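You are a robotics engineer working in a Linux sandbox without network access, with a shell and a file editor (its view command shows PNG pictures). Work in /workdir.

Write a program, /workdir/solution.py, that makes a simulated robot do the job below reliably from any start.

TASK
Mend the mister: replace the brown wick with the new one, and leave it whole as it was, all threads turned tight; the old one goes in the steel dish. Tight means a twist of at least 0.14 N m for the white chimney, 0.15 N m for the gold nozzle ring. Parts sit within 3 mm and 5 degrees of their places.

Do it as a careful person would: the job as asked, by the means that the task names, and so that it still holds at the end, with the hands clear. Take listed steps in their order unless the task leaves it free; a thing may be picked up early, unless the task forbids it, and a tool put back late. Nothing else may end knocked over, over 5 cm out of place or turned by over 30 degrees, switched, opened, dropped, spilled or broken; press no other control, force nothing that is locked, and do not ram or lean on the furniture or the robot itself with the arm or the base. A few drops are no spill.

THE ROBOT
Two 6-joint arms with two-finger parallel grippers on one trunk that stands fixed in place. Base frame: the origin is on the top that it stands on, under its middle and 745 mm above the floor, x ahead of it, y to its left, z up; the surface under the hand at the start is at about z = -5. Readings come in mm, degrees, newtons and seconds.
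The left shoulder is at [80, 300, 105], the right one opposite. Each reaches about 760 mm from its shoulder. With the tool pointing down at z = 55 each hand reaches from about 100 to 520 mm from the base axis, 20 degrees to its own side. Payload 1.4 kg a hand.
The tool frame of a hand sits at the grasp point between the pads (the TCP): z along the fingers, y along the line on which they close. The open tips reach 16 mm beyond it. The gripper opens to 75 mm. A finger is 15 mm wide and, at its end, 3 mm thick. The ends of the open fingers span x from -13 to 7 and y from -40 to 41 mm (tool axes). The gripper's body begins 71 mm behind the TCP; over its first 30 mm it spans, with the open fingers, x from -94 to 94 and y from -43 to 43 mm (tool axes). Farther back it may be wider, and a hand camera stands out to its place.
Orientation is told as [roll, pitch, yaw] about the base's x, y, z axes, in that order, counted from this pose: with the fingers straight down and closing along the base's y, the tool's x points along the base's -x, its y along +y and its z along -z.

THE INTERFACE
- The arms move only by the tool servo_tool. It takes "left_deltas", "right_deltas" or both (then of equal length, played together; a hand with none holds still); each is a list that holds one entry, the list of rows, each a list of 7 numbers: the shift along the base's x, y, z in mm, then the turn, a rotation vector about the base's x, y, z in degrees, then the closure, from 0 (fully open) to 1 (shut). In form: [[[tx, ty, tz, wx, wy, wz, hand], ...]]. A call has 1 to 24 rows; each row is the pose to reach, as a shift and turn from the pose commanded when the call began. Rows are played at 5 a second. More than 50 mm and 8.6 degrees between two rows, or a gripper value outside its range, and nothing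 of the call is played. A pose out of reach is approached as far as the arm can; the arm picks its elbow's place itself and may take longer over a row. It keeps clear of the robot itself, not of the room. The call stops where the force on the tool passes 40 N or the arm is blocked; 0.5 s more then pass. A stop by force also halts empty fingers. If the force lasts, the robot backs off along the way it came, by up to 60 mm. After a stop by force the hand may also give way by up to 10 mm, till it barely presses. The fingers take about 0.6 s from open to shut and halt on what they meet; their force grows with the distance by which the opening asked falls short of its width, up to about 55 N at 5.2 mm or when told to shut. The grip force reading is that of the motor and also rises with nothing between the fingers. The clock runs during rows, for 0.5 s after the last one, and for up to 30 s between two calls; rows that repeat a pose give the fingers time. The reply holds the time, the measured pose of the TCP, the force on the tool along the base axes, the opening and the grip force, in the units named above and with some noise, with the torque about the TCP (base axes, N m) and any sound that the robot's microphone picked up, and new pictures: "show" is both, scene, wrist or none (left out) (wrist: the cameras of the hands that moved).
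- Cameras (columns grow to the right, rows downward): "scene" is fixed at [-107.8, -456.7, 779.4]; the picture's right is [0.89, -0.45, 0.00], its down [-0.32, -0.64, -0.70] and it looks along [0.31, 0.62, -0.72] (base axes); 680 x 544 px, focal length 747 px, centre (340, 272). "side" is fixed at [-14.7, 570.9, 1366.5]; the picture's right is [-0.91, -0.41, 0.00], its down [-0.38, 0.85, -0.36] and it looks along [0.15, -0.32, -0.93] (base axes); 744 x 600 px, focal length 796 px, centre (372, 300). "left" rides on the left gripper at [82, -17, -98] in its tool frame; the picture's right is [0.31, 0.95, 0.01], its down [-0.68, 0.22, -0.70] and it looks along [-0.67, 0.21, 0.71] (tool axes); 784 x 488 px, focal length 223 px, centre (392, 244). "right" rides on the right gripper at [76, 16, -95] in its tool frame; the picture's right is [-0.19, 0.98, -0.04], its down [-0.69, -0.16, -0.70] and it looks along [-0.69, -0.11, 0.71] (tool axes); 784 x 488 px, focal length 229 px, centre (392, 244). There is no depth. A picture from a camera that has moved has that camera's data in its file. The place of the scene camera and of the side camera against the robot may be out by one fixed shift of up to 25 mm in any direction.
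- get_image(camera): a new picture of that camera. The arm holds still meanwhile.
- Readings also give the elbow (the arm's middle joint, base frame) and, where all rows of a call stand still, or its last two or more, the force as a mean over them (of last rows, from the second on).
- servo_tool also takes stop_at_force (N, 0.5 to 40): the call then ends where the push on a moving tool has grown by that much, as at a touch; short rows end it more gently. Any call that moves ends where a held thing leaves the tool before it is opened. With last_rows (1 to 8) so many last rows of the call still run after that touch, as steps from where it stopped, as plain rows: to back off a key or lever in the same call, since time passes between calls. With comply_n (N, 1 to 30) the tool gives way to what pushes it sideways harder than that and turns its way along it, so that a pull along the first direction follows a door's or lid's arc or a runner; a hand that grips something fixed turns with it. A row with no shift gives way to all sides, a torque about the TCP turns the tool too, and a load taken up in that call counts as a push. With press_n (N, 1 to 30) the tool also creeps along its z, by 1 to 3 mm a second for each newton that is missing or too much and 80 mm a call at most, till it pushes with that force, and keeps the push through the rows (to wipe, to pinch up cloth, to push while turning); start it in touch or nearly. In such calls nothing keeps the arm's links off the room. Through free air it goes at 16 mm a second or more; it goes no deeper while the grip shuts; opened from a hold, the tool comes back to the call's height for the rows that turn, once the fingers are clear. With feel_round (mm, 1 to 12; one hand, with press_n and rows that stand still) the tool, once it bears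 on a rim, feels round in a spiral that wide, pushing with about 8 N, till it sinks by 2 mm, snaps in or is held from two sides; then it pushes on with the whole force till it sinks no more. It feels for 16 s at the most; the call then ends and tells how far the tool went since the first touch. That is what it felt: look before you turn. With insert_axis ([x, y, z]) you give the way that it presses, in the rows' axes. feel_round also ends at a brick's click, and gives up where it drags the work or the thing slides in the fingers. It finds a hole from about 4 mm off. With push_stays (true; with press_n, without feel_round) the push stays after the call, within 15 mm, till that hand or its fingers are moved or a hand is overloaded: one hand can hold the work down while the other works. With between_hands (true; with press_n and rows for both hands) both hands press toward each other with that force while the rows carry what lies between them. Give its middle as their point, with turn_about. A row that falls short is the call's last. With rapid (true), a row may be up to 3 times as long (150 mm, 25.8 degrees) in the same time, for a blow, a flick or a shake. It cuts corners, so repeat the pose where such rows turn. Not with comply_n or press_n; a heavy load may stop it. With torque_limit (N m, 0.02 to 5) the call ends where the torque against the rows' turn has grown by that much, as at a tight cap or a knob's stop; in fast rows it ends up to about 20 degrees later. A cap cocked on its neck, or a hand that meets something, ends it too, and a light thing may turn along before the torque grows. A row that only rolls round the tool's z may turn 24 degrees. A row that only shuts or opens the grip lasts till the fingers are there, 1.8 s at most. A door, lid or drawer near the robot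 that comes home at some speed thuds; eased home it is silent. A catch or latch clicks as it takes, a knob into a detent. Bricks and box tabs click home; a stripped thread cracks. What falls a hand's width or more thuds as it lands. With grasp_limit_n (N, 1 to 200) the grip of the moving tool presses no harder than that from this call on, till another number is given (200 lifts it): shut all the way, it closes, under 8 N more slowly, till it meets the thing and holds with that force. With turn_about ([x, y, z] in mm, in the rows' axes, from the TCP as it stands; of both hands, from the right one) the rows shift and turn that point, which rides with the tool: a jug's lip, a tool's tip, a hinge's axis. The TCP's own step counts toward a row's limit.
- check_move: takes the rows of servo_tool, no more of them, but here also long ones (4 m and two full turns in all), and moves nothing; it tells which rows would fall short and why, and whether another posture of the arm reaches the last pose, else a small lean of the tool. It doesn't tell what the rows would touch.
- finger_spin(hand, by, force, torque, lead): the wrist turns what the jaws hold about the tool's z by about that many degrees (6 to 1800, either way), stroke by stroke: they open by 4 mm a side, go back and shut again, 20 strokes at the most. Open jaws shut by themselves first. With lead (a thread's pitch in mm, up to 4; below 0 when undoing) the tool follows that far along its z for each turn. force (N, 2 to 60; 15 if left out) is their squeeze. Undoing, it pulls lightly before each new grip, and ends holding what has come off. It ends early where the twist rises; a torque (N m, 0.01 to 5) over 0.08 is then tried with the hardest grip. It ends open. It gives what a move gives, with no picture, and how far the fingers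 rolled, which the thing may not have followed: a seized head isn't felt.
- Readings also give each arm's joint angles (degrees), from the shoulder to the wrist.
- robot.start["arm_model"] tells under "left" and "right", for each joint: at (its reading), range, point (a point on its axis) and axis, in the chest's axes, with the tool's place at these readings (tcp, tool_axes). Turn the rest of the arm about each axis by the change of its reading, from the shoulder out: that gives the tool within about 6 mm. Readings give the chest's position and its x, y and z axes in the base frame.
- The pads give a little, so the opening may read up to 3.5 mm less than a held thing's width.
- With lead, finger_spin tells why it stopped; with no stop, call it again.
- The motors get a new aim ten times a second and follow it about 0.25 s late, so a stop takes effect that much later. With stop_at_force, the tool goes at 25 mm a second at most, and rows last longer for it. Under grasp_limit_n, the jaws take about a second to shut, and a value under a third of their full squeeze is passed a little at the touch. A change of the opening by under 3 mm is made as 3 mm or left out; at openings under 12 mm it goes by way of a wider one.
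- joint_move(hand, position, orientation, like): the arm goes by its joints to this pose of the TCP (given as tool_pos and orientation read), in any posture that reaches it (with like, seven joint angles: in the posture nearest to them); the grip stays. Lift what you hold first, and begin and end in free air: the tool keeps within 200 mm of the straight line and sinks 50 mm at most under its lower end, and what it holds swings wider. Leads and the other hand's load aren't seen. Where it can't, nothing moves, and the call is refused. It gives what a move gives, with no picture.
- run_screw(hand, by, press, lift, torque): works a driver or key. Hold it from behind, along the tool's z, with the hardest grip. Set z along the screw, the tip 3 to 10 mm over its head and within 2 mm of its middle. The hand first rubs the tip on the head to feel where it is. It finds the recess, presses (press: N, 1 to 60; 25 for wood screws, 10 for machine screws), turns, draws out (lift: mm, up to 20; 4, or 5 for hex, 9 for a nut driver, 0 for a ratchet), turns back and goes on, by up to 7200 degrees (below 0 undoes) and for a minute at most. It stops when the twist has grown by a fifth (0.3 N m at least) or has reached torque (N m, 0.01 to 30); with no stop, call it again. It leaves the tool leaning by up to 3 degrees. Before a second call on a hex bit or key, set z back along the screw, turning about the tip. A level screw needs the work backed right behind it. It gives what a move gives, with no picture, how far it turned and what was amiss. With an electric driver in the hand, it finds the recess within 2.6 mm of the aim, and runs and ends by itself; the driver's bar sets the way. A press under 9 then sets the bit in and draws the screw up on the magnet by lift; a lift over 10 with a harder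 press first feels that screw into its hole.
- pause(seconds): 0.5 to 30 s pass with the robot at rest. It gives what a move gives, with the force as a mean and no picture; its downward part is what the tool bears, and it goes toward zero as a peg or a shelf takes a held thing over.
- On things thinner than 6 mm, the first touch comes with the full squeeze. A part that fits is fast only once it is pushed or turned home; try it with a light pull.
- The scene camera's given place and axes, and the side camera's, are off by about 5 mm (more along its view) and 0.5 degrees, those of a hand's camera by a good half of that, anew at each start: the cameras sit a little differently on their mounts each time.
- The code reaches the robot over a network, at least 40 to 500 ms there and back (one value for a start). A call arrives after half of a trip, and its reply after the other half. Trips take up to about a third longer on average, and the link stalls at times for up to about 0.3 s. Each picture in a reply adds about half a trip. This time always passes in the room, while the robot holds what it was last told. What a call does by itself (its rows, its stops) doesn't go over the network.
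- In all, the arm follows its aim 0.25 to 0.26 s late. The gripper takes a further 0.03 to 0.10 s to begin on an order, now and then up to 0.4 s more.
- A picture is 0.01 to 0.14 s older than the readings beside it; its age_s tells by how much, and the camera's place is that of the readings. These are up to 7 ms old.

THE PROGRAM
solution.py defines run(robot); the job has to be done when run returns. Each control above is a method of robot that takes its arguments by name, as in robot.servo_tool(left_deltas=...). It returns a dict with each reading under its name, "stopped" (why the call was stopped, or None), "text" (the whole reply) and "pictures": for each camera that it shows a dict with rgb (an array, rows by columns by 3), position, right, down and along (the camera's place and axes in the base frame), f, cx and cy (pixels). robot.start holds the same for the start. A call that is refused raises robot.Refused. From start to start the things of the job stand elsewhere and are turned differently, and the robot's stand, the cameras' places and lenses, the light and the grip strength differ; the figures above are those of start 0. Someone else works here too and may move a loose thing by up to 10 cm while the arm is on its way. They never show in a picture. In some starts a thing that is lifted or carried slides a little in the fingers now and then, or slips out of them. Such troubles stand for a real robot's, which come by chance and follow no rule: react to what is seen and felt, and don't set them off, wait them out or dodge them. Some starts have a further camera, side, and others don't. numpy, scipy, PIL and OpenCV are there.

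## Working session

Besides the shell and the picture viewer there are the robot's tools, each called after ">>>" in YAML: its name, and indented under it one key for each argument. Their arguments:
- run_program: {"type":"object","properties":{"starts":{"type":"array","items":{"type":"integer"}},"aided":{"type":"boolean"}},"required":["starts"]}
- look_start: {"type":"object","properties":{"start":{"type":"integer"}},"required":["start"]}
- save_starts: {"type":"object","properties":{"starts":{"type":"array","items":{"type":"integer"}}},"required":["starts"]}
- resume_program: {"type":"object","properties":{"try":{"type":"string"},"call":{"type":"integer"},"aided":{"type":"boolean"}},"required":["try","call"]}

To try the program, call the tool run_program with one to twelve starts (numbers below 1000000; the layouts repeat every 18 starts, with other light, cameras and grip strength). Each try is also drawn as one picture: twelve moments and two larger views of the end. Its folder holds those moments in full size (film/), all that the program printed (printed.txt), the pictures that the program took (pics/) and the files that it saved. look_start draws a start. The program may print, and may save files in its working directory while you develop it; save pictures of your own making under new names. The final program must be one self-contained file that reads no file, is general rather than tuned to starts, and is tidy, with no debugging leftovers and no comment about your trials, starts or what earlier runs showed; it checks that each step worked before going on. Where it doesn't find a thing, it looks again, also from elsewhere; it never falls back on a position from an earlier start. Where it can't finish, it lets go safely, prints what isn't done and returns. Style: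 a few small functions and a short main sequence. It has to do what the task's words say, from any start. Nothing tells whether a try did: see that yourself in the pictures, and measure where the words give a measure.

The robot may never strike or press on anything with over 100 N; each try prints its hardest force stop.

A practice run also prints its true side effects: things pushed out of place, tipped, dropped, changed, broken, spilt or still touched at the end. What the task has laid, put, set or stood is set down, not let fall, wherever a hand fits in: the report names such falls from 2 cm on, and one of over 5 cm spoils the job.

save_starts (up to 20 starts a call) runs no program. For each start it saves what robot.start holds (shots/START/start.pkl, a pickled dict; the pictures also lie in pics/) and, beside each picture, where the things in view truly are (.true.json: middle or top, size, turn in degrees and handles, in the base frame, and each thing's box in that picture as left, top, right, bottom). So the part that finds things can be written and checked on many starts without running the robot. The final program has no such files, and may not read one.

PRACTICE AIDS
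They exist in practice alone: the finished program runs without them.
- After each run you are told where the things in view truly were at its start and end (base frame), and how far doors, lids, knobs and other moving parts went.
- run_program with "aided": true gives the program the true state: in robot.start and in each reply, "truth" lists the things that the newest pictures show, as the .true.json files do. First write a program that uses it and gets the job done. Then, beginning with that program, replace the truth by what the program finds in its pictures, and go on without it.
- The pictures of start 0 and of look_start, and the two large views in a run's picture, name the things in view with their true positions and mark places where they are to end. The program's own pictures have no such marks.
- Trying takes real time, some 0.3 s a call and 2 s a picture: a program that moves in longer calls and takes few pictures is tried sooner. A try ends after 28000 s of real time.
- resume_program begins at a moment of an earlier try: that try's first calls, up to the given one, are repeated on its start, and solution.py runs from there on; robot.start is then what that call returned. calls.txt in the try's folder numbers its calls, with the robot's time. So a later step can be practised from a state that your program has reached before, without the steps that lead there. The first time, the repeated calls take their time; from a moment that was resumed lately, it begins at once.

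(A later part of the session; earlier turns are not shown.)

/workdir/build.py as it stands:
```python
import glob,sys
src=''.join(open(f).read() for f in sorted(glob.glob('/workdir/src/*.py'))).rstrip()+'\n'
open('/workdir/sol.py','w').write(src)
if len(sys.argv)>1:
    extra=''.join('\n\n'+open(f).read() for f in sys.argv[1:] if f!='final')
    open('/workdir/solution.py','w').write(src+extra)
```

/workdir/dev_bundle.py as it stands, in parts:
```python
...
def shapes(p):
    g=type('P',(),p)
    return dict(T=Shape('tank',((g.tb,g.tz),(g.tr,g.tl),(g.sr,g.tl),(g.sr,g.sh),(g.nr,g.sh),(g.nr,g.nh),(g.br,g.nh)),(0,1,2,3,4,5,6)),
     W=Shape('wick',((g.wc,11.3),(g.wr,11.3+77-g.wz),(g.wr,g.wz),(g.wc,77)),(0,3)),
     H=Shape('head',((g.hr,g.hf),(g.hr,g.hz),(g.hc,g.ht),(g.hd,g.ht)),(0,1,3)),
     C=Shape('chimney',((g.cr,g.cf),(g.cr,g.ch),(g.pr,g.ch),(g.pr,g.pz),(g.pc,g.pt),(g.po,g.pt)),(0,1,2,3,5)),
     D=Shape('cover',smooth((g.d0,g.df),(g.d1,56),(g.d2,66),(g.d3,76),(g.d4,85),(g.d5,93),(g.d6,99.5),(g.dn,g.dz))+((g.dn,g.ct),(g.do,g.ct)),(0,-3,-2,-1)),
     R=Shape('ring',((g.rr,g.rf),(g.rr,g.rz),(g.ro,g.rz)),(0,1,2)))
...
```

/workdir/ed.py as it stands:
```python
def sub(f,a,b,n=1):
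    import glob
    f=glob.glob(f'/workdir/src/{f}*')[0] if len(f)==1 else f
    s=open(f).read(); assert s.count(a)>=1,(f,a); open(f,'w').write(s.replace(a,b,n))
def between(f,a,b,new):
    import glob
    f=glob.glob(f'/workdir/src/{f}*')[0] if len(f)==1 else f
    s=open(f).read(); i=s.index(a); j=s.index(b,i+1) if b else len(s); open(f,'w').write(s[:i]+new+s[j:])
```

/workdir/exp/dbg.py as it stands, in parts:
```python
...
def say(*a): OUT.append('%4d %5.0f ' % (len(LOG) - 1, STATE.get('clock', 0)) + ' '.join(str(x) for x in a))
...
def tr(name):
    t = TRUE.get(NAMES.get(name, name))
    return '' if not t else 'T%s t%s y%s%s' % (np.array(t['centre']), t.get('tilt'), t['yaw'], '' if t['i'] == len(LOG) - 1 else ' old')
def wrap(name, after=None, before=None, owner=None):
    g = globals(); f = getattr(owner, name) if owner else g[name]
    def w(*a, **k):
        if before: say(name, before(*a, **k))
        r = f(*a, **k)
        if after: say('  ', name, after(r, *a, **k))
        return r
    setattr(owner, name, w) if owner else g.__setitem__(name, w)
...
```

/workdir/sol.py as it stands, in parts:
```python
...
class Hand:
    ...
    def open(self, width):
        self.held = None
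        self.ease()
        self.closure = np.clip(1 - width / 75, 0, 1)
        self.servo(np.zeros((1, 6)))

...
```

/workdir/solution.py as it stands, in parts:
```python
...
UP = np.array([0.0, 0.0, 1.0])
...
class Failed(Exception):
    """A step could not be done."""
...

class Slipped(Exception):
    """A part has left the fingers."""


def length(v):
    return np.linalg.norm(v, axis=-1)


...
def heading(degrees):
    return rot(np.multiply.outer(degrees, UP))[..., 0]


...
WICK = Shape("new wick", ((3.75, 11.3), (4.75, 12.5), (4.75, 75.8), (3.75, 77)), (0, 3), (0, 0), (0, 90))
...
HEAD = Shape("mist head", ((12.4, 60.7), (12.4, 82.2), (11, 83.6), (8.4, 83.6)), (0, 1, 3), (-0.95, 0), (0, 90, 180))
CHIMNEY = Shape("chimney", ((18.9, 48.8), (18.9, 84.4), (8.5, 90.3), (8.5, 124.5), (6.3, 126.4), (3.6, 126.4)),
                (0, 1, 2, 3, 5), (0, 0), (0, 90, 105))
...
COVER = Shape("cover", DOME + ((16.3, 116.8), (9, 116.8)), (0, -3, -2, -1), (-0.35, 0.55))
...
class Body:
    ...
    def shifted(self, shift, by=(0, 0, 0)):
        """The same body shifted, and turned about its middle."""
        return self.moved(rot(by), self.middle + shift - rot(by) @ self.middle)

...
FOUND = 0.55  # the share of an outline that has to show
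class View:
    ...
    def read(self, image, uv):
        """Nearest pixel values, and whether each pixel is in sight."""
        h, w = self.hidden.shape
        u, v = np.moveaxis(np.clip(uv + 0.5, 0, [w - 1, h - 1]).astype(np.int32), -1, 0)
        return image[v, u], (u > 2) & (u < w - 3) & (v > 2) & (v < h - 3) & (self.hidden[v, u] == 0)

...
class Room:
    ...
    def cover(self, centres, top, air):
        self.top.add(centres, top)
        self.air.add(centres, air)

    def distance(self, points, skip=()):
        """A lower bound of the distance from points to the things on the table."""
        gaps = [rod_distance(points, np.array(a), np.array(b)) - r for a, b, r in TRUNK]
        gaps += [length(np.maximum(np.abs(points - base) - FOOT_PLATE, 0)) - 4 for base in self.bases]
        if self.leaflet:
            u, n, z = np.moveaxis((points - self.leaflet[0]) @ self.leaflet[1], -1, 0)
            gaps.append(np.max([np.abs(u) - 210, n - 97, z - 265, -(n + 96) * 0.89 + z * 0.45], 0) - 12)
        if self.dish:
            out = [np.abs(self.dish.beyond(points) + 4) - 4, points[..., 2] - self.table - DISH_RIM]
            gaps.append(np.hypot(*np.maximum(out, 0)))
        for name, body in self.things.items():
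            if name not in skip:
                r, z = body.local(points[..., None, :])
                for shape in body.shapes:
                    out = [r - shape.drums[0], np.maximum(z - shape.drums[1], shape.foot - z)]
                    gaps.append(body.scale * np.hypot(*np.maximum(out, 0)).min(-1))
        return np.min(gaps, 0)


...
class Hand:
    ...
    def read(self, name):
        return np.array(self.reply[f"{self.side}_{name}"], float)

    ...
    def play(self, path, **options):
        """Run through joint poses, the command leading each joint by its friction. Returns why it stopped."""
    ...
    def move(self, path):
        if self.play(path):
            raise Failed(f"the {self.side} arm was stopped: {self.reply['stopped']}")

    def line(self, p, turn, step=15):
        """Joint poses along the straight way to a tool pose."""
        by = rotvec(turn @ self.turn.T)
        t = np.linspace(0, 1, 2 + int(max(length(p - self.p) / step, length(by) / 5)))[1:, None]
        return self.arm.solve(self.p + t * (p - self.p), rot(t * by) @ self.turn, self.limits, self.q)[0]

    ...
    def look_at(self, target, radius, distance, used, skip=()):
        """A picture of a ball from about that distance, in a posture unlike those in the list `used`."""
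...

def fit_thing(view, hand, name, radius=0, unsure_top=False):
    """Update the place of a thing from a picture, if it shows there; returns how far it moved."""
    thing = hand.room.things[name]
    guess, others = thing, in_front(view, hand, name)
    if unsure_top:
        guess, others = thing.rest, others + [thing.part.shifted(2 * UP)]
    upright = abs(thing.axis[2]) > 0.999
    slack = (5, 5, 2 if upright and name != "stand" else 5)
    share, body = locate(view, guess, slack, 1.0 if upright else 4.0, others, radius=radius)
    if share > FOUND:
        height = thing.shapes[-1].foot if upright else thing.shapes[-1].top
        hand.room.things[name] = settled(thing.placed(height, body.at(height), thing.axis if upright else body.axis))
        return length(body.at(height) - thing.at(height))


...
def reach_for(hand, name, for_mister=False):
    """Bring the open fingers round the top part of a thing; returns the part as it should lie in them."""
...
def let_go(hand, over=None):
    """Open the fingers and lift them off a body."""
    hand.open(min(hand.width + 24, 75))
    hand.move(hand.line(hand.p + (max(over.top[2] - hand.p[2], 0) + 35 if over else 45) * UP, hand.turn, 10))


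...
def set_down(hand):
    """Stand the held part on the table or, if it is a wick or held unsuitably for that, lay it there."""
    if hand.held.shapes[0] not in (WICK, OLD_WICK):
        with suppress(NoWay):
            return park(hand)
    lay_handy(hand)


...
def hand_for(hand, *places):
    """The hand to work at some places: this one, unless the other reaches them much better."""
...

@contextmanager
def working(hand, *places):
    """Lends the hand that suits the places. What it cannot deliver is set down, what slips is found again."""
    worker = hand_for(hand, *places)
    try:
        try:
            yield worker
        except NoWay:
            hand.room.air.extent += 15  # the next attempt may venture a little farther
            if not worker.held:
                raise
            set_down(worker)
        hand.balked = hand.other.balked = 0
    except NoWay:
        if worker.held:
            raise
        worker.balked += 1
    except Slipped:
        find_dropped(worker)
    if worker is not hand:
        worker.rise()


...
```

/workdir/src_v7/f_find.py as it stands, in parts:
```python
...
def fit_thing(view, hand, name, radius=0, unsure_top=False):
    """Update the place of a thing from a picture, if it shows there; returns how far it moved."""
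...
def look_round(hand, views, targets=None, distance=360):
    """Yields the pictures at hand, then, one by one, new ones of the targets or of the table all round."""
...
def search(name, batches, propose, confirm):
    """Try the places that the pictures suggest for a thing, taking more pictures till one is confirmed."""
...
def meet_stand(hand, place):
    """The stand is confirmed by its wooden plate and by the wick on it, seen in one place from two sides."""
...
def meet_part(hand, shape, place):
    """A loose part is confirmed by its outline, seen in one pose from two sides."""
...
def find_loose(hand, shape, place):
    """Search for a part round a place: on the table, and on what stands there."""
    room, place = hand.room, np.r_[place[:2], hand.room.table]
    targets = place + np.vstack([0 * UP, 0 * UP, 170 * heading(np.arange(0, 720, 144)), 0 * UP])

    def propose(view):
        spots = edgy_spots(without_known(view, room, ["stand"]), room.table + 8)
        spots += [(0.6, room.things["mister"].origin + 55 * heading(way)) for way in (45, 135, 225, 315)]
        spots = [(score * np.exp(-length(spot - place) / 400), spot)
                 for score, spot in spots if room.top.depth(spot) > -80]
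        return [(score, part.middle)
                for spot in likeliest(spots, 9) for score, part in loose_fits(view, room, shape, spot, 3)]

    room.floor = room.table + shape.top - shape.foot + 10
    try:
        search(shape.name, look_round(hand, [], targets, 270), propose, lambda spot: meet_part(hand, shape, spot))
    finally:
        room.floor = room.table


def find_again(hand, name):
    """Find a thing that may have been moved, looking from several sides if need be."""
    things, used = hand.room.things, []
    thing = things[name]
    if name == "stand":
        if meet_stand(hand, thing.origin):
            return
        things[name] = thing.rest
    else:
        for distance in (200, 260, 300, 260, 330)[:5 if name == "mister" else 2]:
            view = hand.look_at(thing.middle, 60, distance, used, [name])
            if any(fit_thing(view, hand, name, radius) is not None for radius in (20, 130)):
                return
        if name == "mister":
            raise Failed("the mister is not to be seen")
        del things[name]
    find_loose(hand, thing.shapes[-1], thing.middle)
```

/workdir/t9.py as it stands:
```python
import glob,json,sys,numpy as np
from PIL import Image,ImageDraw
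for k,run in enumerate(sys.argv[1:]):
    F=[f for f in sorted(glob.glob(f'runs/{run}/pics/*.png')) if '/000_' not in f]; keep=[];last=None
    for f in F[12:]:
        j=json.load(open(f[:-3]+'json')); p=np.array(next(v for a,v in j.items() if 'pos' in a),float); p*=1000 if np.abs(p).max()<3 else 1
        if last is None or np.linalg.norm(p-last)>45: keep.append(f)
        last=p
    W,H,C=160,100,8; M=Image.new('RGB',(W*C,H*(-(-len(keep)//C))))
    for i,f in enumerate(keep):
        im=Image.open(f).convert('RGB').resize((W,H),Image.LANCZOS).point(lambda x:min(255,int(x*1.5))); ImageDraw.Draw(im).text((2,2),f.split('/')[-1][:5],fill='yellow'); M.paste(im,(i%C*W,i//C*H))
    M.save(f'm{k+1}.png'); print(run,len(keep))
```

View /workdir/m1.png

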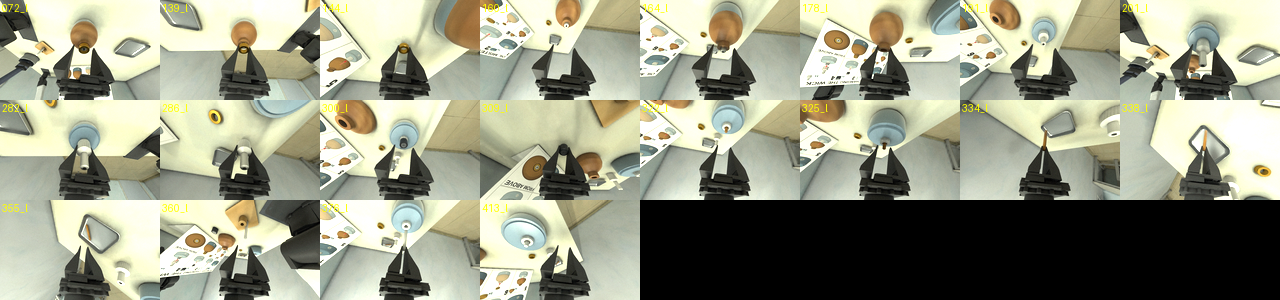

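```bash
cd /workdir && python3 - <<'E'
from PIL import Image,ImageDraw
M=Image.new('RGB',(1040,648))
for i,n in enumerate((322,360,376,413)):
    im=Image.open(f'runs/042_start187/pics/{n}_left.png').convert('RGB').resize((520,324)); ImageDraw.Draw(im).text((3,3),str(n),fill='red'); M.paste(im,(i%2*520,i//2*324))
M.save('m1.png')
E
cat jumps.py | head -30; sed -n 140,250p src/c_vision.py
```

```text
from dv import *
import glob
for d in sorted(glob.glob('/workdir/runs/'+sys.argv[1]+'*')):
    r=Run(d);last={};tool=None
    for i in range(len(r.LOG)):
        a=r.LOG[i][2]
        if 'left_tool_pos' in a: prev=tool;tool=np.array([a['left_tool_pos'],a['right_tool_pos']])
        for n,t in r.truth(i).items():
            if 'centre' not in t: continue
            c=np.array(t['centre'])
            if n in last and n!='mist dish' and length(c-last[n][1])>6 and length(tool-c).min()>62: print(d[-12:],last[n][0],i,n,last[n][1],c,t.get('tilt'))
            last[n]=(i,c)
    for _ in range(4):
        w = weight / (1 + ((miss - jacobian @ step) / (0.15 + 0.25 * reach)) ** 2) ** 2
        info = jacobian.T * w @ jacobian + prior.T @ prior
        step = np.linalg.solve(info, jacobian.T * w @ miss - prior.T @ offset)
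    return step


def refine(view, body, guess, slack, lean, others):
    """Fit a body to a picture's edges; slack (mm, per axis) and lean tie it to the guess.

    Returns the share of its outline that was found, less the strain on that tie, and the body.
    """
    prior = np.zeros((6, 6))
    prior[:3, :3], prior[3:, 3:] = slack, np.eye(3) / np.radians(lean)
    for reach in (3, 2.5, 2, 1.5, 1.5):
        points, miss, weight, slope = view.pull(*view.outline(body, others), reach)
        if len(points) == 0:
            return 0.0, guess
        offset = prior @ np.r_[body.middle - guess.middle, np.cross(guess.axis, body.axis)]
        step = robust_step(np.c_[slope, np.cross(points - body.middle, slope)], miss, weight, reach, prior, offset)
        body = body.shifted(step[:3], np.degrees(step[3:]))
    found = (np.abs(miss) < 0.9) * np.minimum(2 * weight, 1)
    return found.sum() / max(len(found), 30) - 0.004 * offset @ offset, body


def slide(view, body, shifts, others):
    """The shift at which a body's outline matches a picture's edges best: (score, shifted body)."""
    points, normals = view.outline(body, others, 4)
    if len(points) < 9:
        return 0.0, body
    score = view.match(view.project(points + shifts[:, None]), normals, 2) * len(points) / (len(points) + 12)
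    best = body.shifted(shifts[score.argmax()])
    return score.max() - (TANK not in body.shapes and view.off_colour(best) > 1), best


def likeliest(found, n):
    return [body for score, body in sorted(found, key=lambda f: -f[0])[:n] if score > 0]


def sweep(view, body, radius, others):
    """The likeliest places for a body within radius of where it is, on its own level."""
    step = max(2.0, 2 * np.linalg.norm(body.middle - view.eye) / view.f)
    n = int(radius / (13 * step) + 0.5)
    return likeliest([slide(view, body.shifted(patch), square(6) * step, others) for patch in square(n) * 13 * step], 3)


def locate(view, guess, slack=(6, 6, 4), lean=2.0, others=(), axes=np.eye(3), radius=0):
    """Find a body near a guess, or up to radius beside it: (share of the outline found, body)."""
    tie = axes.T / np.array(slack, float)[:, None]
    fits = [(0.0, guess)]
    for start in sweep(view, guess, radius, others) if radius else [guess]:
        points, normals = view.outline(start, others, 3.5)
        if len(points) < 8:
            continue
        ray, depth = unit(start.middle - view.eye), np.linalg.norm(start.middle - view.eye)
        across = swing(view.axes[2], ray) @ view.axes[:2].T * 1.5 * depth / view.f
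        n = min(int(2 * max(slack) / np.linalg.norm(across[:, 0])) + 1, 9)
        shifts = grid(*[np.arange(-n, n + 1)] * 2) @ across.T
        moves = view.project(start.middle + shifts) - view.project(start.middle)
        leans = np.linspace(-1.5, 1.5, 1 + 2 * int(lean / 2)) * lean * (lean >= 2)
        tries = []
        for by in grid(leans, leans) @ swing(UP, start.axis)[:, :2].T:
            for along in np.arange(-2, 3) * min(slack):
                uv = view.project((points - start.middle) @ rot(by).T + start.middle + along * ray)
                score = view.match(uv + moves[:, None], normals, 1.2)
                score -= 0.004 * (((shifts + along * ray) @ tie.T) ** 2).sum(1) + 0.004 * by @ by / lean ** 2
                tries.append((score.max(), start.shifted(shifts[score.argmax()] + along * ray, by)))
        fits += [refine(view, body, start, tie, lean, others) for _, body in sorted(tries, key=lambda t: -t[0])[:5]]
    return max(fits, key=lambda f: f[0])


def finger_outline(width):
    points, tangents = [], []
    for side in (1, -1):
        corners = (FINGER + [0, width / 2, 0]) * [1, side, 1]
        for a, b, n in zip(corners, corners[1:], (12, 4, 2, 10, 10)):
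            points.append(a + (b - a) * np.linspace(0, 1, n + 2)[1:-1, None])
            tangents.append(np.tile(side * unit(b - a), (n, 1)))
    return np.vstack(points), np.vstack(tangents)


def mount_error(view, tool, turn, width):
    """How far a hand camera sits from its given place (tool axes), from its open fingers."""
    points, tangents = finger_outline(width)
    points, tangents = points @ turn.T + tool, tangents @ turn.T
    normals = view.normals(points, tangents)
    shifts = grid(*[np.arange(-9, 9.1, 1.5)] * 3)
    uv = view.project(points + shifts[:, None])
    grey = view.tone.mean(2)
    contrast = view.read(grey, uv + 2 * normals)[0] - view.read(grey, uv - 2 * normals)[0]
    shift = shifts[np.minimum(contrast, 0.4).mean(1).argmax()]
    for reach in (4, 3, 2, 1.5):
        _, miss, weight, slope = view.pull(points + shift, normals, reach, brighter=True)
        shift = shift + robust_step(slope, miss, weight, reach, np.eye(3) / 8, shift / 8)
    return -shift @ turn


def hide_hand(view, tool, turn, width):
    back = [[-27, 6.7, -13], [-27, 0, -13], [6.8, 0, -13]]
    tip = np.vstack([FINGER[1:5], [[-5.7, 2.3, 14.9]], back])
    root = np.vstack([FINGER[4:5], back, grid([-70, 8], [0, 30], [-56])])
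    for piece in (tip, root):
        for side in (1, -1):
            view.hide((piece + [0, width / 2, 0]) * [1, side, 1] @ turn.T + tool)
    view.hide(grid([-90, -5], [-48, 48], [-62, -130]) @ turn.T + tool)
```

View /workdir/m1.png

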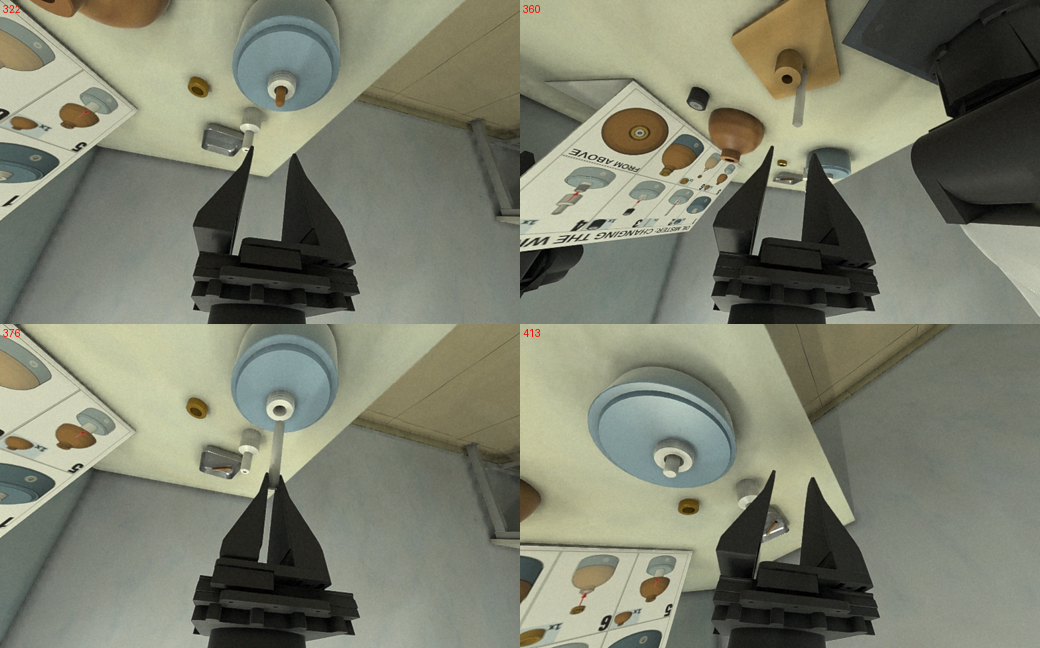

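```bash
cd /workdir && diff -rq src src_v7; python3 - <<'E'
from ed import *
sub('a','''class Slipped(Exception):''','''class Bumped(Failed):
    """An arm has met something on its way."""


class Slipped(Exception):''')
sub('e','''        if self.play(path):
            raise Failed(f"the {self.side} arm was stopped: {self.reply['stopped']}")
''','''        stopped = self.play(path)
        if stopped:
            raise Bumped(f"the {self.side} arm was stopped: {stopped}")
''')
s=open('src/f_find.py').read()
a=s.index('def find_again(hand, name):')
s=s[:a]+'''def look_for(hand, name, distances):
    """Update the place of a thing that may have been moved, with a look from each distance till it shows."""
    used = []
    views = (hand.look_at(hand.room.things[name].middle, 60, distance, used, [name]) for distance in distances)
    return any(fit_thing(view, hand, name, radius) is not None for view in views for radius in (20, 130))


def find_again(hand, name):
    """Find a thing that may have been moved or knocked over."""
    things = hand.room.things
    thing = things[name]
    if name == "mister":
        if not look_for(hand, name, (200, 260, 300, 260, 330)):
            raise Failed("the mister is not to be seen")
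    elif name == "stand":
        if not meet_stand(hand, thing.origin):
            things[name] = thing.rest
            find_loose(hand, WICK, thing.middle)
    elif not look_for(hand, name, (200, 260)):
        find_loose(hand, things.pop(name).shapes[0], thing.middle)


def survey(hand):
    """Look from above at the tall parts on the table, which the hands pass closely; returns whether one has moved."""
    room, moved = hand.room, False
    for name in sorted(room.things.keys() & {COVER.name, CHIMNEY.name}):
        before = room.things[name]
        with room.keeping_above(90), suppress(NoWay):
            look_for(hand, name, (270, 310, 310))
        if length(room.things[name].middle - before.middle) > 15:
            moved = True
        else:
            room.things[name] = before
    return moved


'''
open('src/f_find.py','w').write(s)
sub('f','''    room.floor = room.table + shape.top - shape.foot + 10
    try:
        search(shape.name, look_round(hand, [], targets, 270), propose, lambda spot: meet_part(hand, shape, spot))
    finally:
        room.floor = room.table
''','''    with room.keeping_above(shape.top - shape.foot + 10):
        search(shape.name, look_round(hand, [], targets, 270), propose, lambda spot: meet_part(hand, shape, spot))
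''')
sub('d','''    def distance(self, points, skip=()):''','''    @contextmanager
    def keeping_above(self, height):
        self.floor = self.table + height
        try:
            yield
        finally:
            self.floor = self.table

    def distance(self, points, skip=()):''')
sub('g','''    worker = hand_for(hand, *places)
    try:
        try:
            yield worker
''','''    survey(hand)
    worker = hand_for(hand, *places)
    try:
        try:
            yield worker
        except Bumped:
            worker.move(worker.line(worker.p + 50 * UP, worker.turn))
            if not survey(worker):
                raise
            if worker.held:
                set_down(worker)
''')
E
cat src/*.py | awk 'length>120'
cat >> exp/dbg.py <<'E'
wrap('survey', lambda r, h: '%s %s' % (r, ' '.join('%s %s %s' % (n, h.room.things[n].middle, tr(n)) for n in ('cover', 'chimney') if n in h.room.things)))
E
cat > exp/moved.py <<'E'
# a moved part is mimicked by shifting the belief; once the hand is also sent down on to the cover's true place
import random as _random
_R = _random.Random(1); _survey, _take, BUMP = survey, take, []
def displace(h, name):
    if name in h.room.things:
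        h.room.things[name] = h.room.things[name].shifted(_R.uniform(60, 100) * heading(_R.uniform(0, 360) + 1000 * h.camera[0])); say('FORCED shift', name)
def survey(h):
    if _R.random() < 0.7: displace(h, _R.choice(['cover', 'chimney']))
    return _survey(h)
def take(h, name, *a):
    if name == HEAD.name and not BUMP:
        BUMP.append(1); cover = h.room.things['cover']; reach_for(h, 'cover'); let_go(h, cover); displace(h, 'cover')
        h.move(h.line(cover.middle + [10, 10, -5], h.turn, 12)); say('NO BUMP'); let_go(h, cover); survey(h)
    return _take(h, name, *a)
E
python3 build.py exp/dbg.py exp/moved.py && python3 -c "import sol"
```

```text
(no output)
```

>>> run_program:
  starts: [187,188,184,191]
  aided: true

```text
start 187: the program ran to its end; ended at 1199 s after 725 calls; force stops 0; side effects: none; picture: runs/044_start187/film.png
truly, at the start (base frame, mm): mister tank middle [349.0, 330.0, 31.0], turned 177.0 degrees; new wick middle [137.0, 166.0, 43.0], turned -106.0 degrees; wooden cover middle [349.0, 330.0, 85.0], turned 177.0 degrees; white chimney middle [349.0, 330.0, 92.0], turned 177.0 degrees; gold nozzle ring middle [349.0, 330.0, 130.0], turned 177.0 degrees; mist dish top [647.0, 317.0, 3.0], turned -179.0 degrees; mister leaflet middle [479.0, -58.0, 132.0], turned -155.0 degrees; steel dish middle [647.0, 317.0, 10.0], turned -179.0 degrees; wick stand middle [132.0, 148.0, 15.0], turned -135.0 degrees
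truly, at the end (base frame, mm): mister tank middle [349.0, 326.0, 31.0], turned 171.0 degrees; new wick middle [349.0, 326.0, 46.0], turned -102.0 degrees; wooden cover middle [349.0, 327.0, 85.0], turned 160.0 degrees; white chimney middle [349.0, 326.0, 92.0], turned 168.0 degrees; gold nozzle ring middle [349.0, 326.0, 130.0], turned 118.0 degrees; brown wick middle [656.0, 336.0, 8.0], turned -135.0 degrees; mist dish top [647.0, 317.0, 3.0], turned -179.0 degrees; mister leaflet middle [479.0, -58.0, 132.0], turned -155.0 degrees; steel dish middle [647.0, 317.0, 10.0], turned -179.0 degrees; wick stand middle [132.0, 148.0, 15.0], turned -135.0 degrees
[]  725  1199 END cpu 106 pics 94

start 188: the program ran to its end; ended at 1231 s after 783 calls; force stops 1, the hardest at 49 N; side effects: none; picture: runs/044_start188/film.png
truly, at the start (base frame, mm): mister tank middle [112.0, 81.0, 28.0], turned -130.0 degrees; new wick middle [-39.0, -88.0, 39.0], turned 15.0 degrees; wooden cover middle [112.0, 81.0, 81.0], turned -130.0 degrees; white chimney middle [112.0, 81.0, 88.0], turned -130.0 degrees; gold nozzle ring middle [112.0, 81.0, 126.0], turned -130.0 degrees; mist dish top [211.0, 494.0, 0.0], turned -133.0 degrees; steel dish middle [211.0, 494.0, 7.0], turned -133.0 degrees; mister leaflet middle [314.0, 3.0, 129.0], turned -117.0 degrees; wick stand middle [-43.0, -111.0, 12.0], turned -106.0 degrees
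truly, at the end (base frame, mm): mister tank middle [107.0, 82.0, 28.0], turned -134.0 degrees; new wick middle [108.0, 83.0, 42.0], turned 20.0 degrees; wooden cover middle [108.0, 82.0, 81.0], turned 28.0 degrees; white chimney middle [107.0, 82.0, 88.0], turned 17.0 degrees; gold nozzle ring middle [107.0, 82.0, 126.0], turned -26.0 degrees; brown wick middle [216.0, 494.0, 5.0], turned 105.0 degrees; mist dish top [211.0, 494.0, 0.0], turned -133.0 degrees; mister leaflet middle [314.0, 3.0, 129.0], turned -117.0 degrees; steel dish middle [211.0, 494.0, 7.0], turned -133.0 degrees
[]  783  1231 END cpu 120 pics 106

start 184: the program ran to its end; ended at 1239 s after 811 calls; force stops 0; side effects: none; picture: runs/044_start184/film.png
truly, at the start (base frame, mm): mister tank middle [140.0, -49.0, 30.0], turned -86.0 degrees; new wick middle [213.0, -210.0, 43.0], turned -36.0 degrees; wooden cover middle [140.0, -49.0, 86.0], turned -86.0 degrees; white chimney middle [140.0, -49.0, 93.0], turned -86.0 degrees; gold nozzle ring middle [140.0, -49.0, 132.0], turned -86.0 degrees; mist dish top [184.0, 400.0, 2.0], turned -99.0 degrees; mister leaflet middle [487.0, 91.0, 130.0], turned -101.0 degrees; wick stand middle [198.0, -227.0, 15.0], turned -95.0 degrees; steel dish middle [184.0, 400.0, 8.0], turned -99.0 degrees
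truly, at the end (base frame, mm): mister tank middle [141.0, -51.0, 30.0], turned -88.0 degrees; new wick middle [141.0, -51.0, 46.0], turned 73.0 degrees; black mist head middle [140.0, -51.0, 75.0], turned -127.0 degrees; wooden cover middle [141.0, -50.0, 86.0], turned -97.0 degrees; white chimney middle [141.0, -51.0, 93.0], turned -156.0 degrees; gold nozzle ring middle [141.0, -51.0, 132.0], turned 178.0 degrees; brown wick middle [190.0, 394.0, 7.0], turned 18.0 degrees; mist dish top [184.0, 400.0, 2.0], turned -99.0 degrees; mister leaflet middle [487.0, 91.0, 130.0], turned -101.0 degrees; wick stand middle [198.0, -227.0, 15.0], turned -95.0 degrees; steel dish middle [184.0, 400.0, 8.0], turned -99.0 degrees
[]  811  1239 END cpu 163 pics 119

start 191: the program ran to its end; ended at 1443 s after 890 calls; force stops 0; side effects: none; picture: runs/044_start191/film.png
truly, at the start (base frame, mm): mister tank middle [193.0, 202.0, 27.0], turned -145.0 degrees; new wick middle [26.0, 136.0, 39.0], turned -176.0 degrees; wooden cover middle [193.0, 202.0, 81.0], turned -145.0 degrees; white chimney middle [193.0, 202.0, 88.0], turned -145.0 degrees; gold nozzle ring middle [193.0, 202.0, 126.0], turned -145.0 degrees; mist dish top [628.0, 164.0, -1.0], turned -169.0 degrees; mister leaflet middle [376.0, -90.0, 128.0], turned -176.0 degrees; steel dish middle [628.0, 164.0, 6.0], turned -169.0 degrees; wick stand middle [11.0, 118.0, 12.0], turned -160.0 degrees
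truly, at the end (base frame, mm): mister tank middle [189.0, 198.0, 27.0], turned -149.0 degrees; new wick middle [189.0, 198.0, 42.0], turned 9.0 degrees; wooden cover middle [189.0, 197.0, 81.0], turned -165.0 degrees; white chimney middle [189.0, 198.0, 88.0], turned 54.0 degrees; gold nozzle ring middle [189.0, 198.0, 126.0], turned 8.0 degrees; brown wick middle [631.0, 158.0, 4.0], turned -108.0 degrees; mist dish top [630.0, 164.0, -1.0], turned -169.0 degrees; mister leaflet middle [376.0, -90.0, 128.0], turned -176.0 degrees; steel dish middle [630.0, 164.0, 6.0], turned -169.0 degrees
[' cover at [3']  890  1442 END cpu 130 pics 111
```

```bash
cd /workdir && python3 build.py final; python3 - <<'E'
import re,glob,numpy as np
for d in sorted(glob.glob('runs/044_*')):
    out=[]
    for l in open(d+'/dbg.txt'):
        if 'FORCED' in l: out.append('shift:'+l.split()[-1][:2])
        elif 'NO BUMP' in l or 'SLIP' in l or 'passed its limit' in l: out.append(' '.join(l.split()[2:6]))
        elif ' survey ' in l:
            e=[np.linalg.norm((np.array(a.split(),float)-np.array(b.split(),float))[:2]) for a,b in re.findall(r'\[([^\]]*)\] T\[([^\]]*)\]',l)]
            if e: out.append('%s:%s(%s)'%(l.split()[0],l.split()[3][0],','.join('%.0f'%x for x in e)))
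    print(d[5:],' '.join(out))
E
```

```text
044_start184 229:F(12) shift:ch 327:T(12,13) shift:ch 361:T(12,13) shift:ch 409:T(12,11) shift:co 469:T(11,11) shift:co NO BUMP 495:T(14,11) shift:co 540:T(16,11) 644:F(16)
044_start187 157:F(10) shift:ch 254:T(10,16) shift:ch 283:T(10,14) shift:ch 320:T(10,14) shift:co 377:T(12,14) shift:co NO BUMP 396:T(13,14) shift:co 445:T(13,14) 570:F(13)
044_start188 138:F(2) shift:ch 237:T(2,4) shift:ch 263:T(2,2) shift:ch 299:T(2,0) shift:co 405:T(4,0) shift:co ! stopped in row 421:T(3,0) shift:co 427:T(1,0) shift:ch 472:T(1,65) shift:co 616:T(4)
044_start191 152:F(17) shift:ch 325:T(17,18) shift:ch 353:T(17,20) shift:ch 395:T(17,19) shift:co 463:T(18,19) shift:co NO BUMP 483:T(19,19) shift:co 525:T(14,19) 699:F(14) find_dropped SLIP cover at 729:F(17)
```

```bash
cd /workdir && awk '$1>=464 && $1<=492' runs/044_start188/dbg.txt | sed 's/  */ /g' | cut -c1-130; python3 - <<'E'
import re,glob,numpy as np
S={}
for d in sorted(glob.glob('runs/044_*')):
    for l in open(d+'/dbg.txt'):
        m=re.search(r'fit_thing (cover|chimney) r(20|130) (\S+) moved (\S+) at \[([^\]]*)\] T\[([^\]]*)\]',l)
        if m:
            e=np.linalg.norm((np.array(m[5].split(),float)-np.array(m[6].split(),float))[:2])
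            S.setdefault((m[1],'none' if m[4]=='None' else 'right' if e<25 else 'WRONG'),[]).append(float(m[3]))
for k,v in sorted(S.items()): print(k,len(v),sorted(v)[:6],sorted(v)[-4:])
E
```

```text
 466 761 sits mist head True [0.76, 0.98] off [-0.7 0.6 0. ] lean 1.0
 466 761 FORCED shift chimney
 469 765 fit_thing chimney r20 0.57 moved 60.1 at [149.9 118.1 35.3] T[206. 150. 37.] t0 y-137.0
 472 768 fit_thing cover r20 0.79 moved 3.4 at [224.7 272. 32.5] T[223. 269. 35.] t0 y-160.0
 472 768 survey True cover [224.2 269.2 30.7] T[223. 269. 35.] t0 y-160.0 chimney [149.9 118.1 35.3] T[206. 150. 37.] t0 y-137.0
 476 772 fit_thing chimney r0 0.26 moved None at [149.9 118.1 35.3] T[206. 150. 37.] t0 y-137.0
 476 772 find_again chimney
 479 775 fit_thing chimney r20 0.43 moved None at [149.9 118.1 35.3] T[206. 150. 37.] t0 y-137.0
 479 775 fit_thing chimney r130 0.87 moved 68.6 at [208.8 153.2 36.7] T[206. 150. 37.] t0 y-137.0
 482 779 fit_thing chimney r0 0.88 moved 2.4 at [208.7 150.9 36.1] T[206. 150. 37.] t0 y-137.0
 485 783 reach_for q [ 38. -3. 128. 54. 90. 38.] tilt 0 gap 21
 486 783 fit_thing chimney r0 0.90 moved 0.8 at [209. 150.3 35.8] T[206. 150. 37.] t0 y-137.0
 488 786 clasp True F[ 0. -1.7 0.1] Tz-0.02 w38.5 miss [ 0.7 -0. 0.7]
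 489 788 pull_off True 
 489 788 aim 0.0
 492 793 fit_held chimney [0.89, 0.89] tool [-0. 0.4 -2.8] ax [-0.7 0.3] world [116.4 77.2 145.8] T[111. 78. 145.] t1 y152.0
 492 793 fit_thing mister r0 0.86 moved 0.5 at [115.3 79.7 28. ] T[111. 82. 28.] t0 y-130.0
('chimney', 'WRONG') 1 [0.57] [0.57]
('chimney', 'none') 11 [0.18, 0.21, 0.22, 0.27, 0.28, 0.38] [0.41, 0.42, 0.43, 0.44]
('chimney', 'right') 25 [0.84, 0.84, 0.86, 0.86, 0.87, 0.87] [0.93, 0.93, 0.94, 0.97]
('cover', 'none') 11 [0.0, 0.0, 0.0, 0.0, 0.16, 0.19] [0.28, 0.28, 0.41, 0.43]
('cover', 'right') 35 [0.74, 0.77, 0.77, 0.77, 0.77, 0.78] [0.89, 0.9, 0.91, 0.93]
```

```bash
cd /workdir && python3 - <<'E'
from ed import *
sub('f','def fit_thing(view, hand, name, radius=0, unsure_top=False):','def fit_thing(view, hand, name, radius=0, unsure_top=False, least=FOUND):')
sub('f','''    if share > FOUND:
        height =''','''    if share > least:
        height =''')
sub('f','''    return any(fit_thing(view, hand, name, radius) is not None for view in views for radius in (20, 130))
''','''    return any(fit_thing(view, hand, name, radius, least=least) is not None
               for view in views for radius, least in ((20, 0.7), (130, FOUND), (20, FOUND)))
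''')
E
python3 build.py final && awk 'length>120' solution.py | wc -l && python3 -c "import solution" && rm -rf src_v8 && cp -r src src_v8 && cp solution.py solution_045.py
```

```text
0
```

>>> run_program:
  starts: [192,193,194,195,196,197]

```text
start 192: the program ran to its end; ended at 1273 s after 692 calls; force stops 0; side effects: none; picture: runs/045_start192/film.png
truly, at the start (base frame, mm): mister tank middle [145.0, 75.0, 30.0], turned -155.0 degrees; new wick middle [89.0, -102.0, 41.0], turned 114.0 degrees; wooden cover middle [145.0, 75.0, 82.0], turned -155.0 degrees; white chimney middle [145.0, 75.0, 89.0], turned -155.0 degrees; gold nozzle ring middle [145.0, 75.0, 126.0], turned -155.0 degrees; mist dish top [168.0, 553.0, 2.0], turned -57.0 degrees; mister leaflet middle [450.0, 201.0, 131.0], turned -97.0 degrees; steel dish middle [168.0, 553.0, 9.0], turned -57.0 degrees; wick stand middle [105.0, -120.0, 15.0], turned -81.0 degrees
truly, at the end (base frame, mm): mister tank middle [134.0, 81.0, 30.0], turned -146.0 degrees; new wick middle [135.0, 81.0, 44.0], turned 167.0 degrees; wooden cover middle [134.0, 81.0, 82.0], turned 94.0 degrees; white chimney middle [134.0, 81.0, 89.0], turned -6.0 degrees; gold nozzle ring middle [134.0, 81.0, 126.0], turned 112.0 degrees; brown wick middle [154.0, 554.0, 7.0], turned -143.0 degrees; mist dish top [167.0, 554.0, 2.0], turned -57.0 degrees; mister leaflet middle [450.0, 201.0, 131.0], turned -97.0 degrees; wick stand middle [105.0, -120.0, 15.0], turned -81.0 degrees; steel dish middle [167.0, 554.0, 9.0], turned -57.0 degrees

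start 193: the program ran to its end; ended at 1087 s after 740 calls; force stops 0; side effects: none; picture: runs/045_start193/film.png
truly, at the start (base frame, mm): mister tank middle [180.0, 86.0, 27.0], turned -54.0 degrees; new wick middle [145.0, -54.0, 39.0], turned -46.0 degrees; wooden cover middle [180.0, 86.0, 80.0], turned -54.0 degrees; white chimney middle [180.0, 86.0, 88.0], turned -54.0 degrees; gold nozzle ring middle [180.0, 86.0, 125.0], turned -54.0 degrees; mist dish top [144.0, 475.0, 0.0], turned -70.0 degrees; mister leaflet middle [447.0, 242.0, 129.0], turned -99.0 degrees; steel dish middle [144.0, 475.0, 6.0], turned -70.0 degrees; wick stand middle [166.0, -74.0, 12.0], turned -73.0 degrees
truly, at the end (base frame, mm): mister tank middle [179.0, 84.0, 27.0], turned -58.0 degrees; new wick middle [180.0, 83.0, 42.0], turned -11.0 degrees; wooden cover middle [179.0, 83.0, 80.0], turned -81.0 degrees; white chimney middle [179.0, 84.0, 88.0], turned -71.0 degrees; gold nozzle ring middle [179.0, 84.0, 125.0], turned -60.0 degrees; brown wick middle [141.0, 483.0, 5.0], turned -121.0 degrees; mist dish top [143.0, 476.0, 0.0], turned -70.0 degrees; mister leaflet middle [447.0, 242.0, 129.0], turned -99.0 degrees; wick stand middle [166.0, -74.0, 12.0], turned -73.0 degrees; steel dish middle [143.0, 476.0, 6.0], turned -70.0 degrees

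start 194: the program ran to its end; ended at 1196 s after 696 calls; force stops 0; side effects: none; picture: runs/045_start194/film.png
truly, at the start (base frame, mm): mister tank middle [220.0, -111.0, 24.0], turned -90.0 degrees; new wick middle [144.0, -484.0, 36.0], turned 102.0 degrees; wooden cover middle [220.0, -111.0, 77.0], turned -90.0 degrees; white chimney middle [220.0, -111.0, 85.0], turned -90.0 degrees; gold nozzle ring middle [220.0, -111.0, 123.0], turned -90.0 degrees; mist dish top [157.0, 130.0, -3.0], turned -78.0 degrees; mister leaflet middle [464.0, -226.0, 126.0], turned -85.0 degrees; wick stand middle [125.0, -478.0, 9.0], turned -74.0 degrees; steel dish middle [157.0, 130.0, 3.0], turned -78.0 degrees
truly, at the end (base frame, mm): mister tank middle [224.0, -107.0, 24.0], turned -91.0 degrees; new wick middle [224.0, -107.0, 39.0], turned -138.0 degrees; wooden cover middle [225.0, -107.0, 77.0], turned -84.0 degrees; white chimney middle [224.0, -107.0, 85.0], turned 83.0 degrees; gold nozzle ring middle [224.0, -107.0, 123.0], turned -133.0 degrees; brown wick middle [160.0, 128.0, 2.0], turned -135.0 degrees; mist dish top [156.0, 132.0, -3.0], turned -78.0 degrees; mister leaflet middle [464.0, -226.0, 126.0], turned -85.0 degrees; steel dish middle [156.0, 132.0, 3.0], turned -78.0 degrees; wick stand middle [125.0, -478.0, 9.0], turned -74.0 degrees

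start 195: the program ran to its end; ended at 1168 s after 688 calls; force stops 0; side effects: none; picture: runs/045_start195/film.png
truly, at the start (base frame, mm): mister tank middle [148.0, 77.0, 22.0], turned -60.0 degrees; new wick middle [127.0, -95.0, 34.0], turned 147.0 degrees; wooden cover middle [148.0, 77.0, 75.0], turned -60.0 degrees; white chimney middle [148.0, 77.0, 82.0], turned -60.0 degrees; gold nozzle ring middle [148.0, 77.0, 119.0], turned -60.0 degrees; mist dish top [280.0, 475.0, -6.0], turned -100.0 degrees; mister leaflet middle [526.0, 121.0, 123.0], turned -98.0 degrees; steel dish middle [280.0, 475.0, 1.0], turned -100.0 degrees; wick stand middle [147.0, -110.0, 7.0], turned -76.0 degrees
truly, at the end (base frame, mm): mister tank middle [148.0, 80.0, 22.0], turned -56.0 degrees; new wick middle [148.0, 81.0, 37.0], turned 176.0 degrees; wooden cover middle [148.0, 81.0, 75.0], turned -132.0 degrees; white chimney middle [148.0, 80.0, 82.0], turned -180.0 degrees; gold nozzle ring middle [148.0, 80.0, 119.0], turned -139.0 degrees; brown wick middle [295.0, 472.0, -1.0], turned 176.0 degrees; mist dish top [280.0, 475.0, -6.0], turned -100.0 degrees; mister leaflet middle [526.0, 121.0, 123.0], turned -98.0 degrees; wick stand middle [147.0, -110.0, 7.0], turned -76.0 degrees; steel dish middle [280.0, 475.0, 1.0], turned -100.0 degrees

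start 196: the program ran to its end; ended at 1226 s after 725 calls; force stops 0; side effects: none; picture: runs/045_start196/film.png
truly, at the start (base frame, mm): mister tank middle [163.0, 147.0, 28.0], turned -57.0 degrees; new wick middle [57.0, -114.0, 40.0], turned 45.0 degrees; wooden cover middle [163.0, 147.0, 84.0], turned -57.0 degrees; white chimney middle [163.0, 147.0, 92.0], turned -57.0 degrees; gold nozzle ring middle [163.0, 147.0, 132.0], turned -57.0 degrees; mist dish top [177.0, 518.0, -2.0], turned -90.0 degrees; mister leaflet middle [455.0, 118.0, 127.0], turned -98.0 degrees; steel dish middle [177.0, 518.0, 5.0], turned -90.0 degrees; wick stand middle [72.0, -127.0, 12.0], turned -94.0 degrees
truly, at the end (base frame, mm): mister tank middle [160.0, 145.0, 28.0], turned -62.0 degrees; new wick middle [160.0, 145.0, 44.0], turned -20.0 degrees; wooden cover middle [160.0, 145.0, 84.0], turned -49.0 degrees; white chimney middle [160.0, 145.0, 92.0], turned -155.0 degrees; gold nozzle ring middle [160.0, 145.0, 132.0], turned 85.0 degrees; mist dish top [177.0, 518.0, -2.0], turned -90.0 degrees; mister leaflet middle [455.0, 118.0, 127.0], turned -98.0 degrees; steel dish middle [177.0, 518.0, 5.0], turned -90.0 degrees

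start 197: the program ran to its end; ended at 1123 s after 698 calls; force stops 0; side effects: none; picture: runs/045_start197/film.png
truly, at the start (base frame, mm): mister tank middle [170.0, -44.0, 27.0], turned 74.0 degrees; new wick middle [52.0, 119.0, 40.0], turned 101.0 degrees; wooden cover middle [170.0, -44.0, 83.0], turned 74.0 degrees; white chimney middle [170.0, -44.0, 91.0], turned 74.0 degrees; gold nozzle ring middle [170.0, -44.0, 131.0], turned 74.0 degrees; mist dish top [192.0, -467.0, -2.0], turned 76.0 degrees; steel dish middle [192.0, -467.0, 5.0], turned 76.0 degrees; wick stand middle [52.0, 119.0, 11.0], turned 97.0 degrees
truly, at the end (base frame, mm): mister tank middle [171.0, -45.0, 27.0], turned 72.0 degrees; new wick middle [171.0, -46.0, 43.0], turned 91.0 degrees; black mist head middle [170.0, -46.0, 73.0], turned 81.0 degrees; wooden cover middle [171.0, -45.0, 83.0], turned 5.0 degrees; white chimney middle [171.0, -45.0, 91.0], turned -15.0 degrees; gold nozzle ring middle [171.0, -45.0, 131.0], turned 52.0 degrees; brown wick middle [203.0, -471.0, 3.0], turned -177.0 degrees; mist dish top [192.0, -467.0, -2.0], turned 76.0 degrees; steel dish middle [192.0, -467.0, 5.0], turned 76.0 degrees
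```

```bash
cd /workdir; cat runs/045_*/printed.txt | wc -c; python3 t9.py 045_start196
```

```text
0
045_start196 53
```

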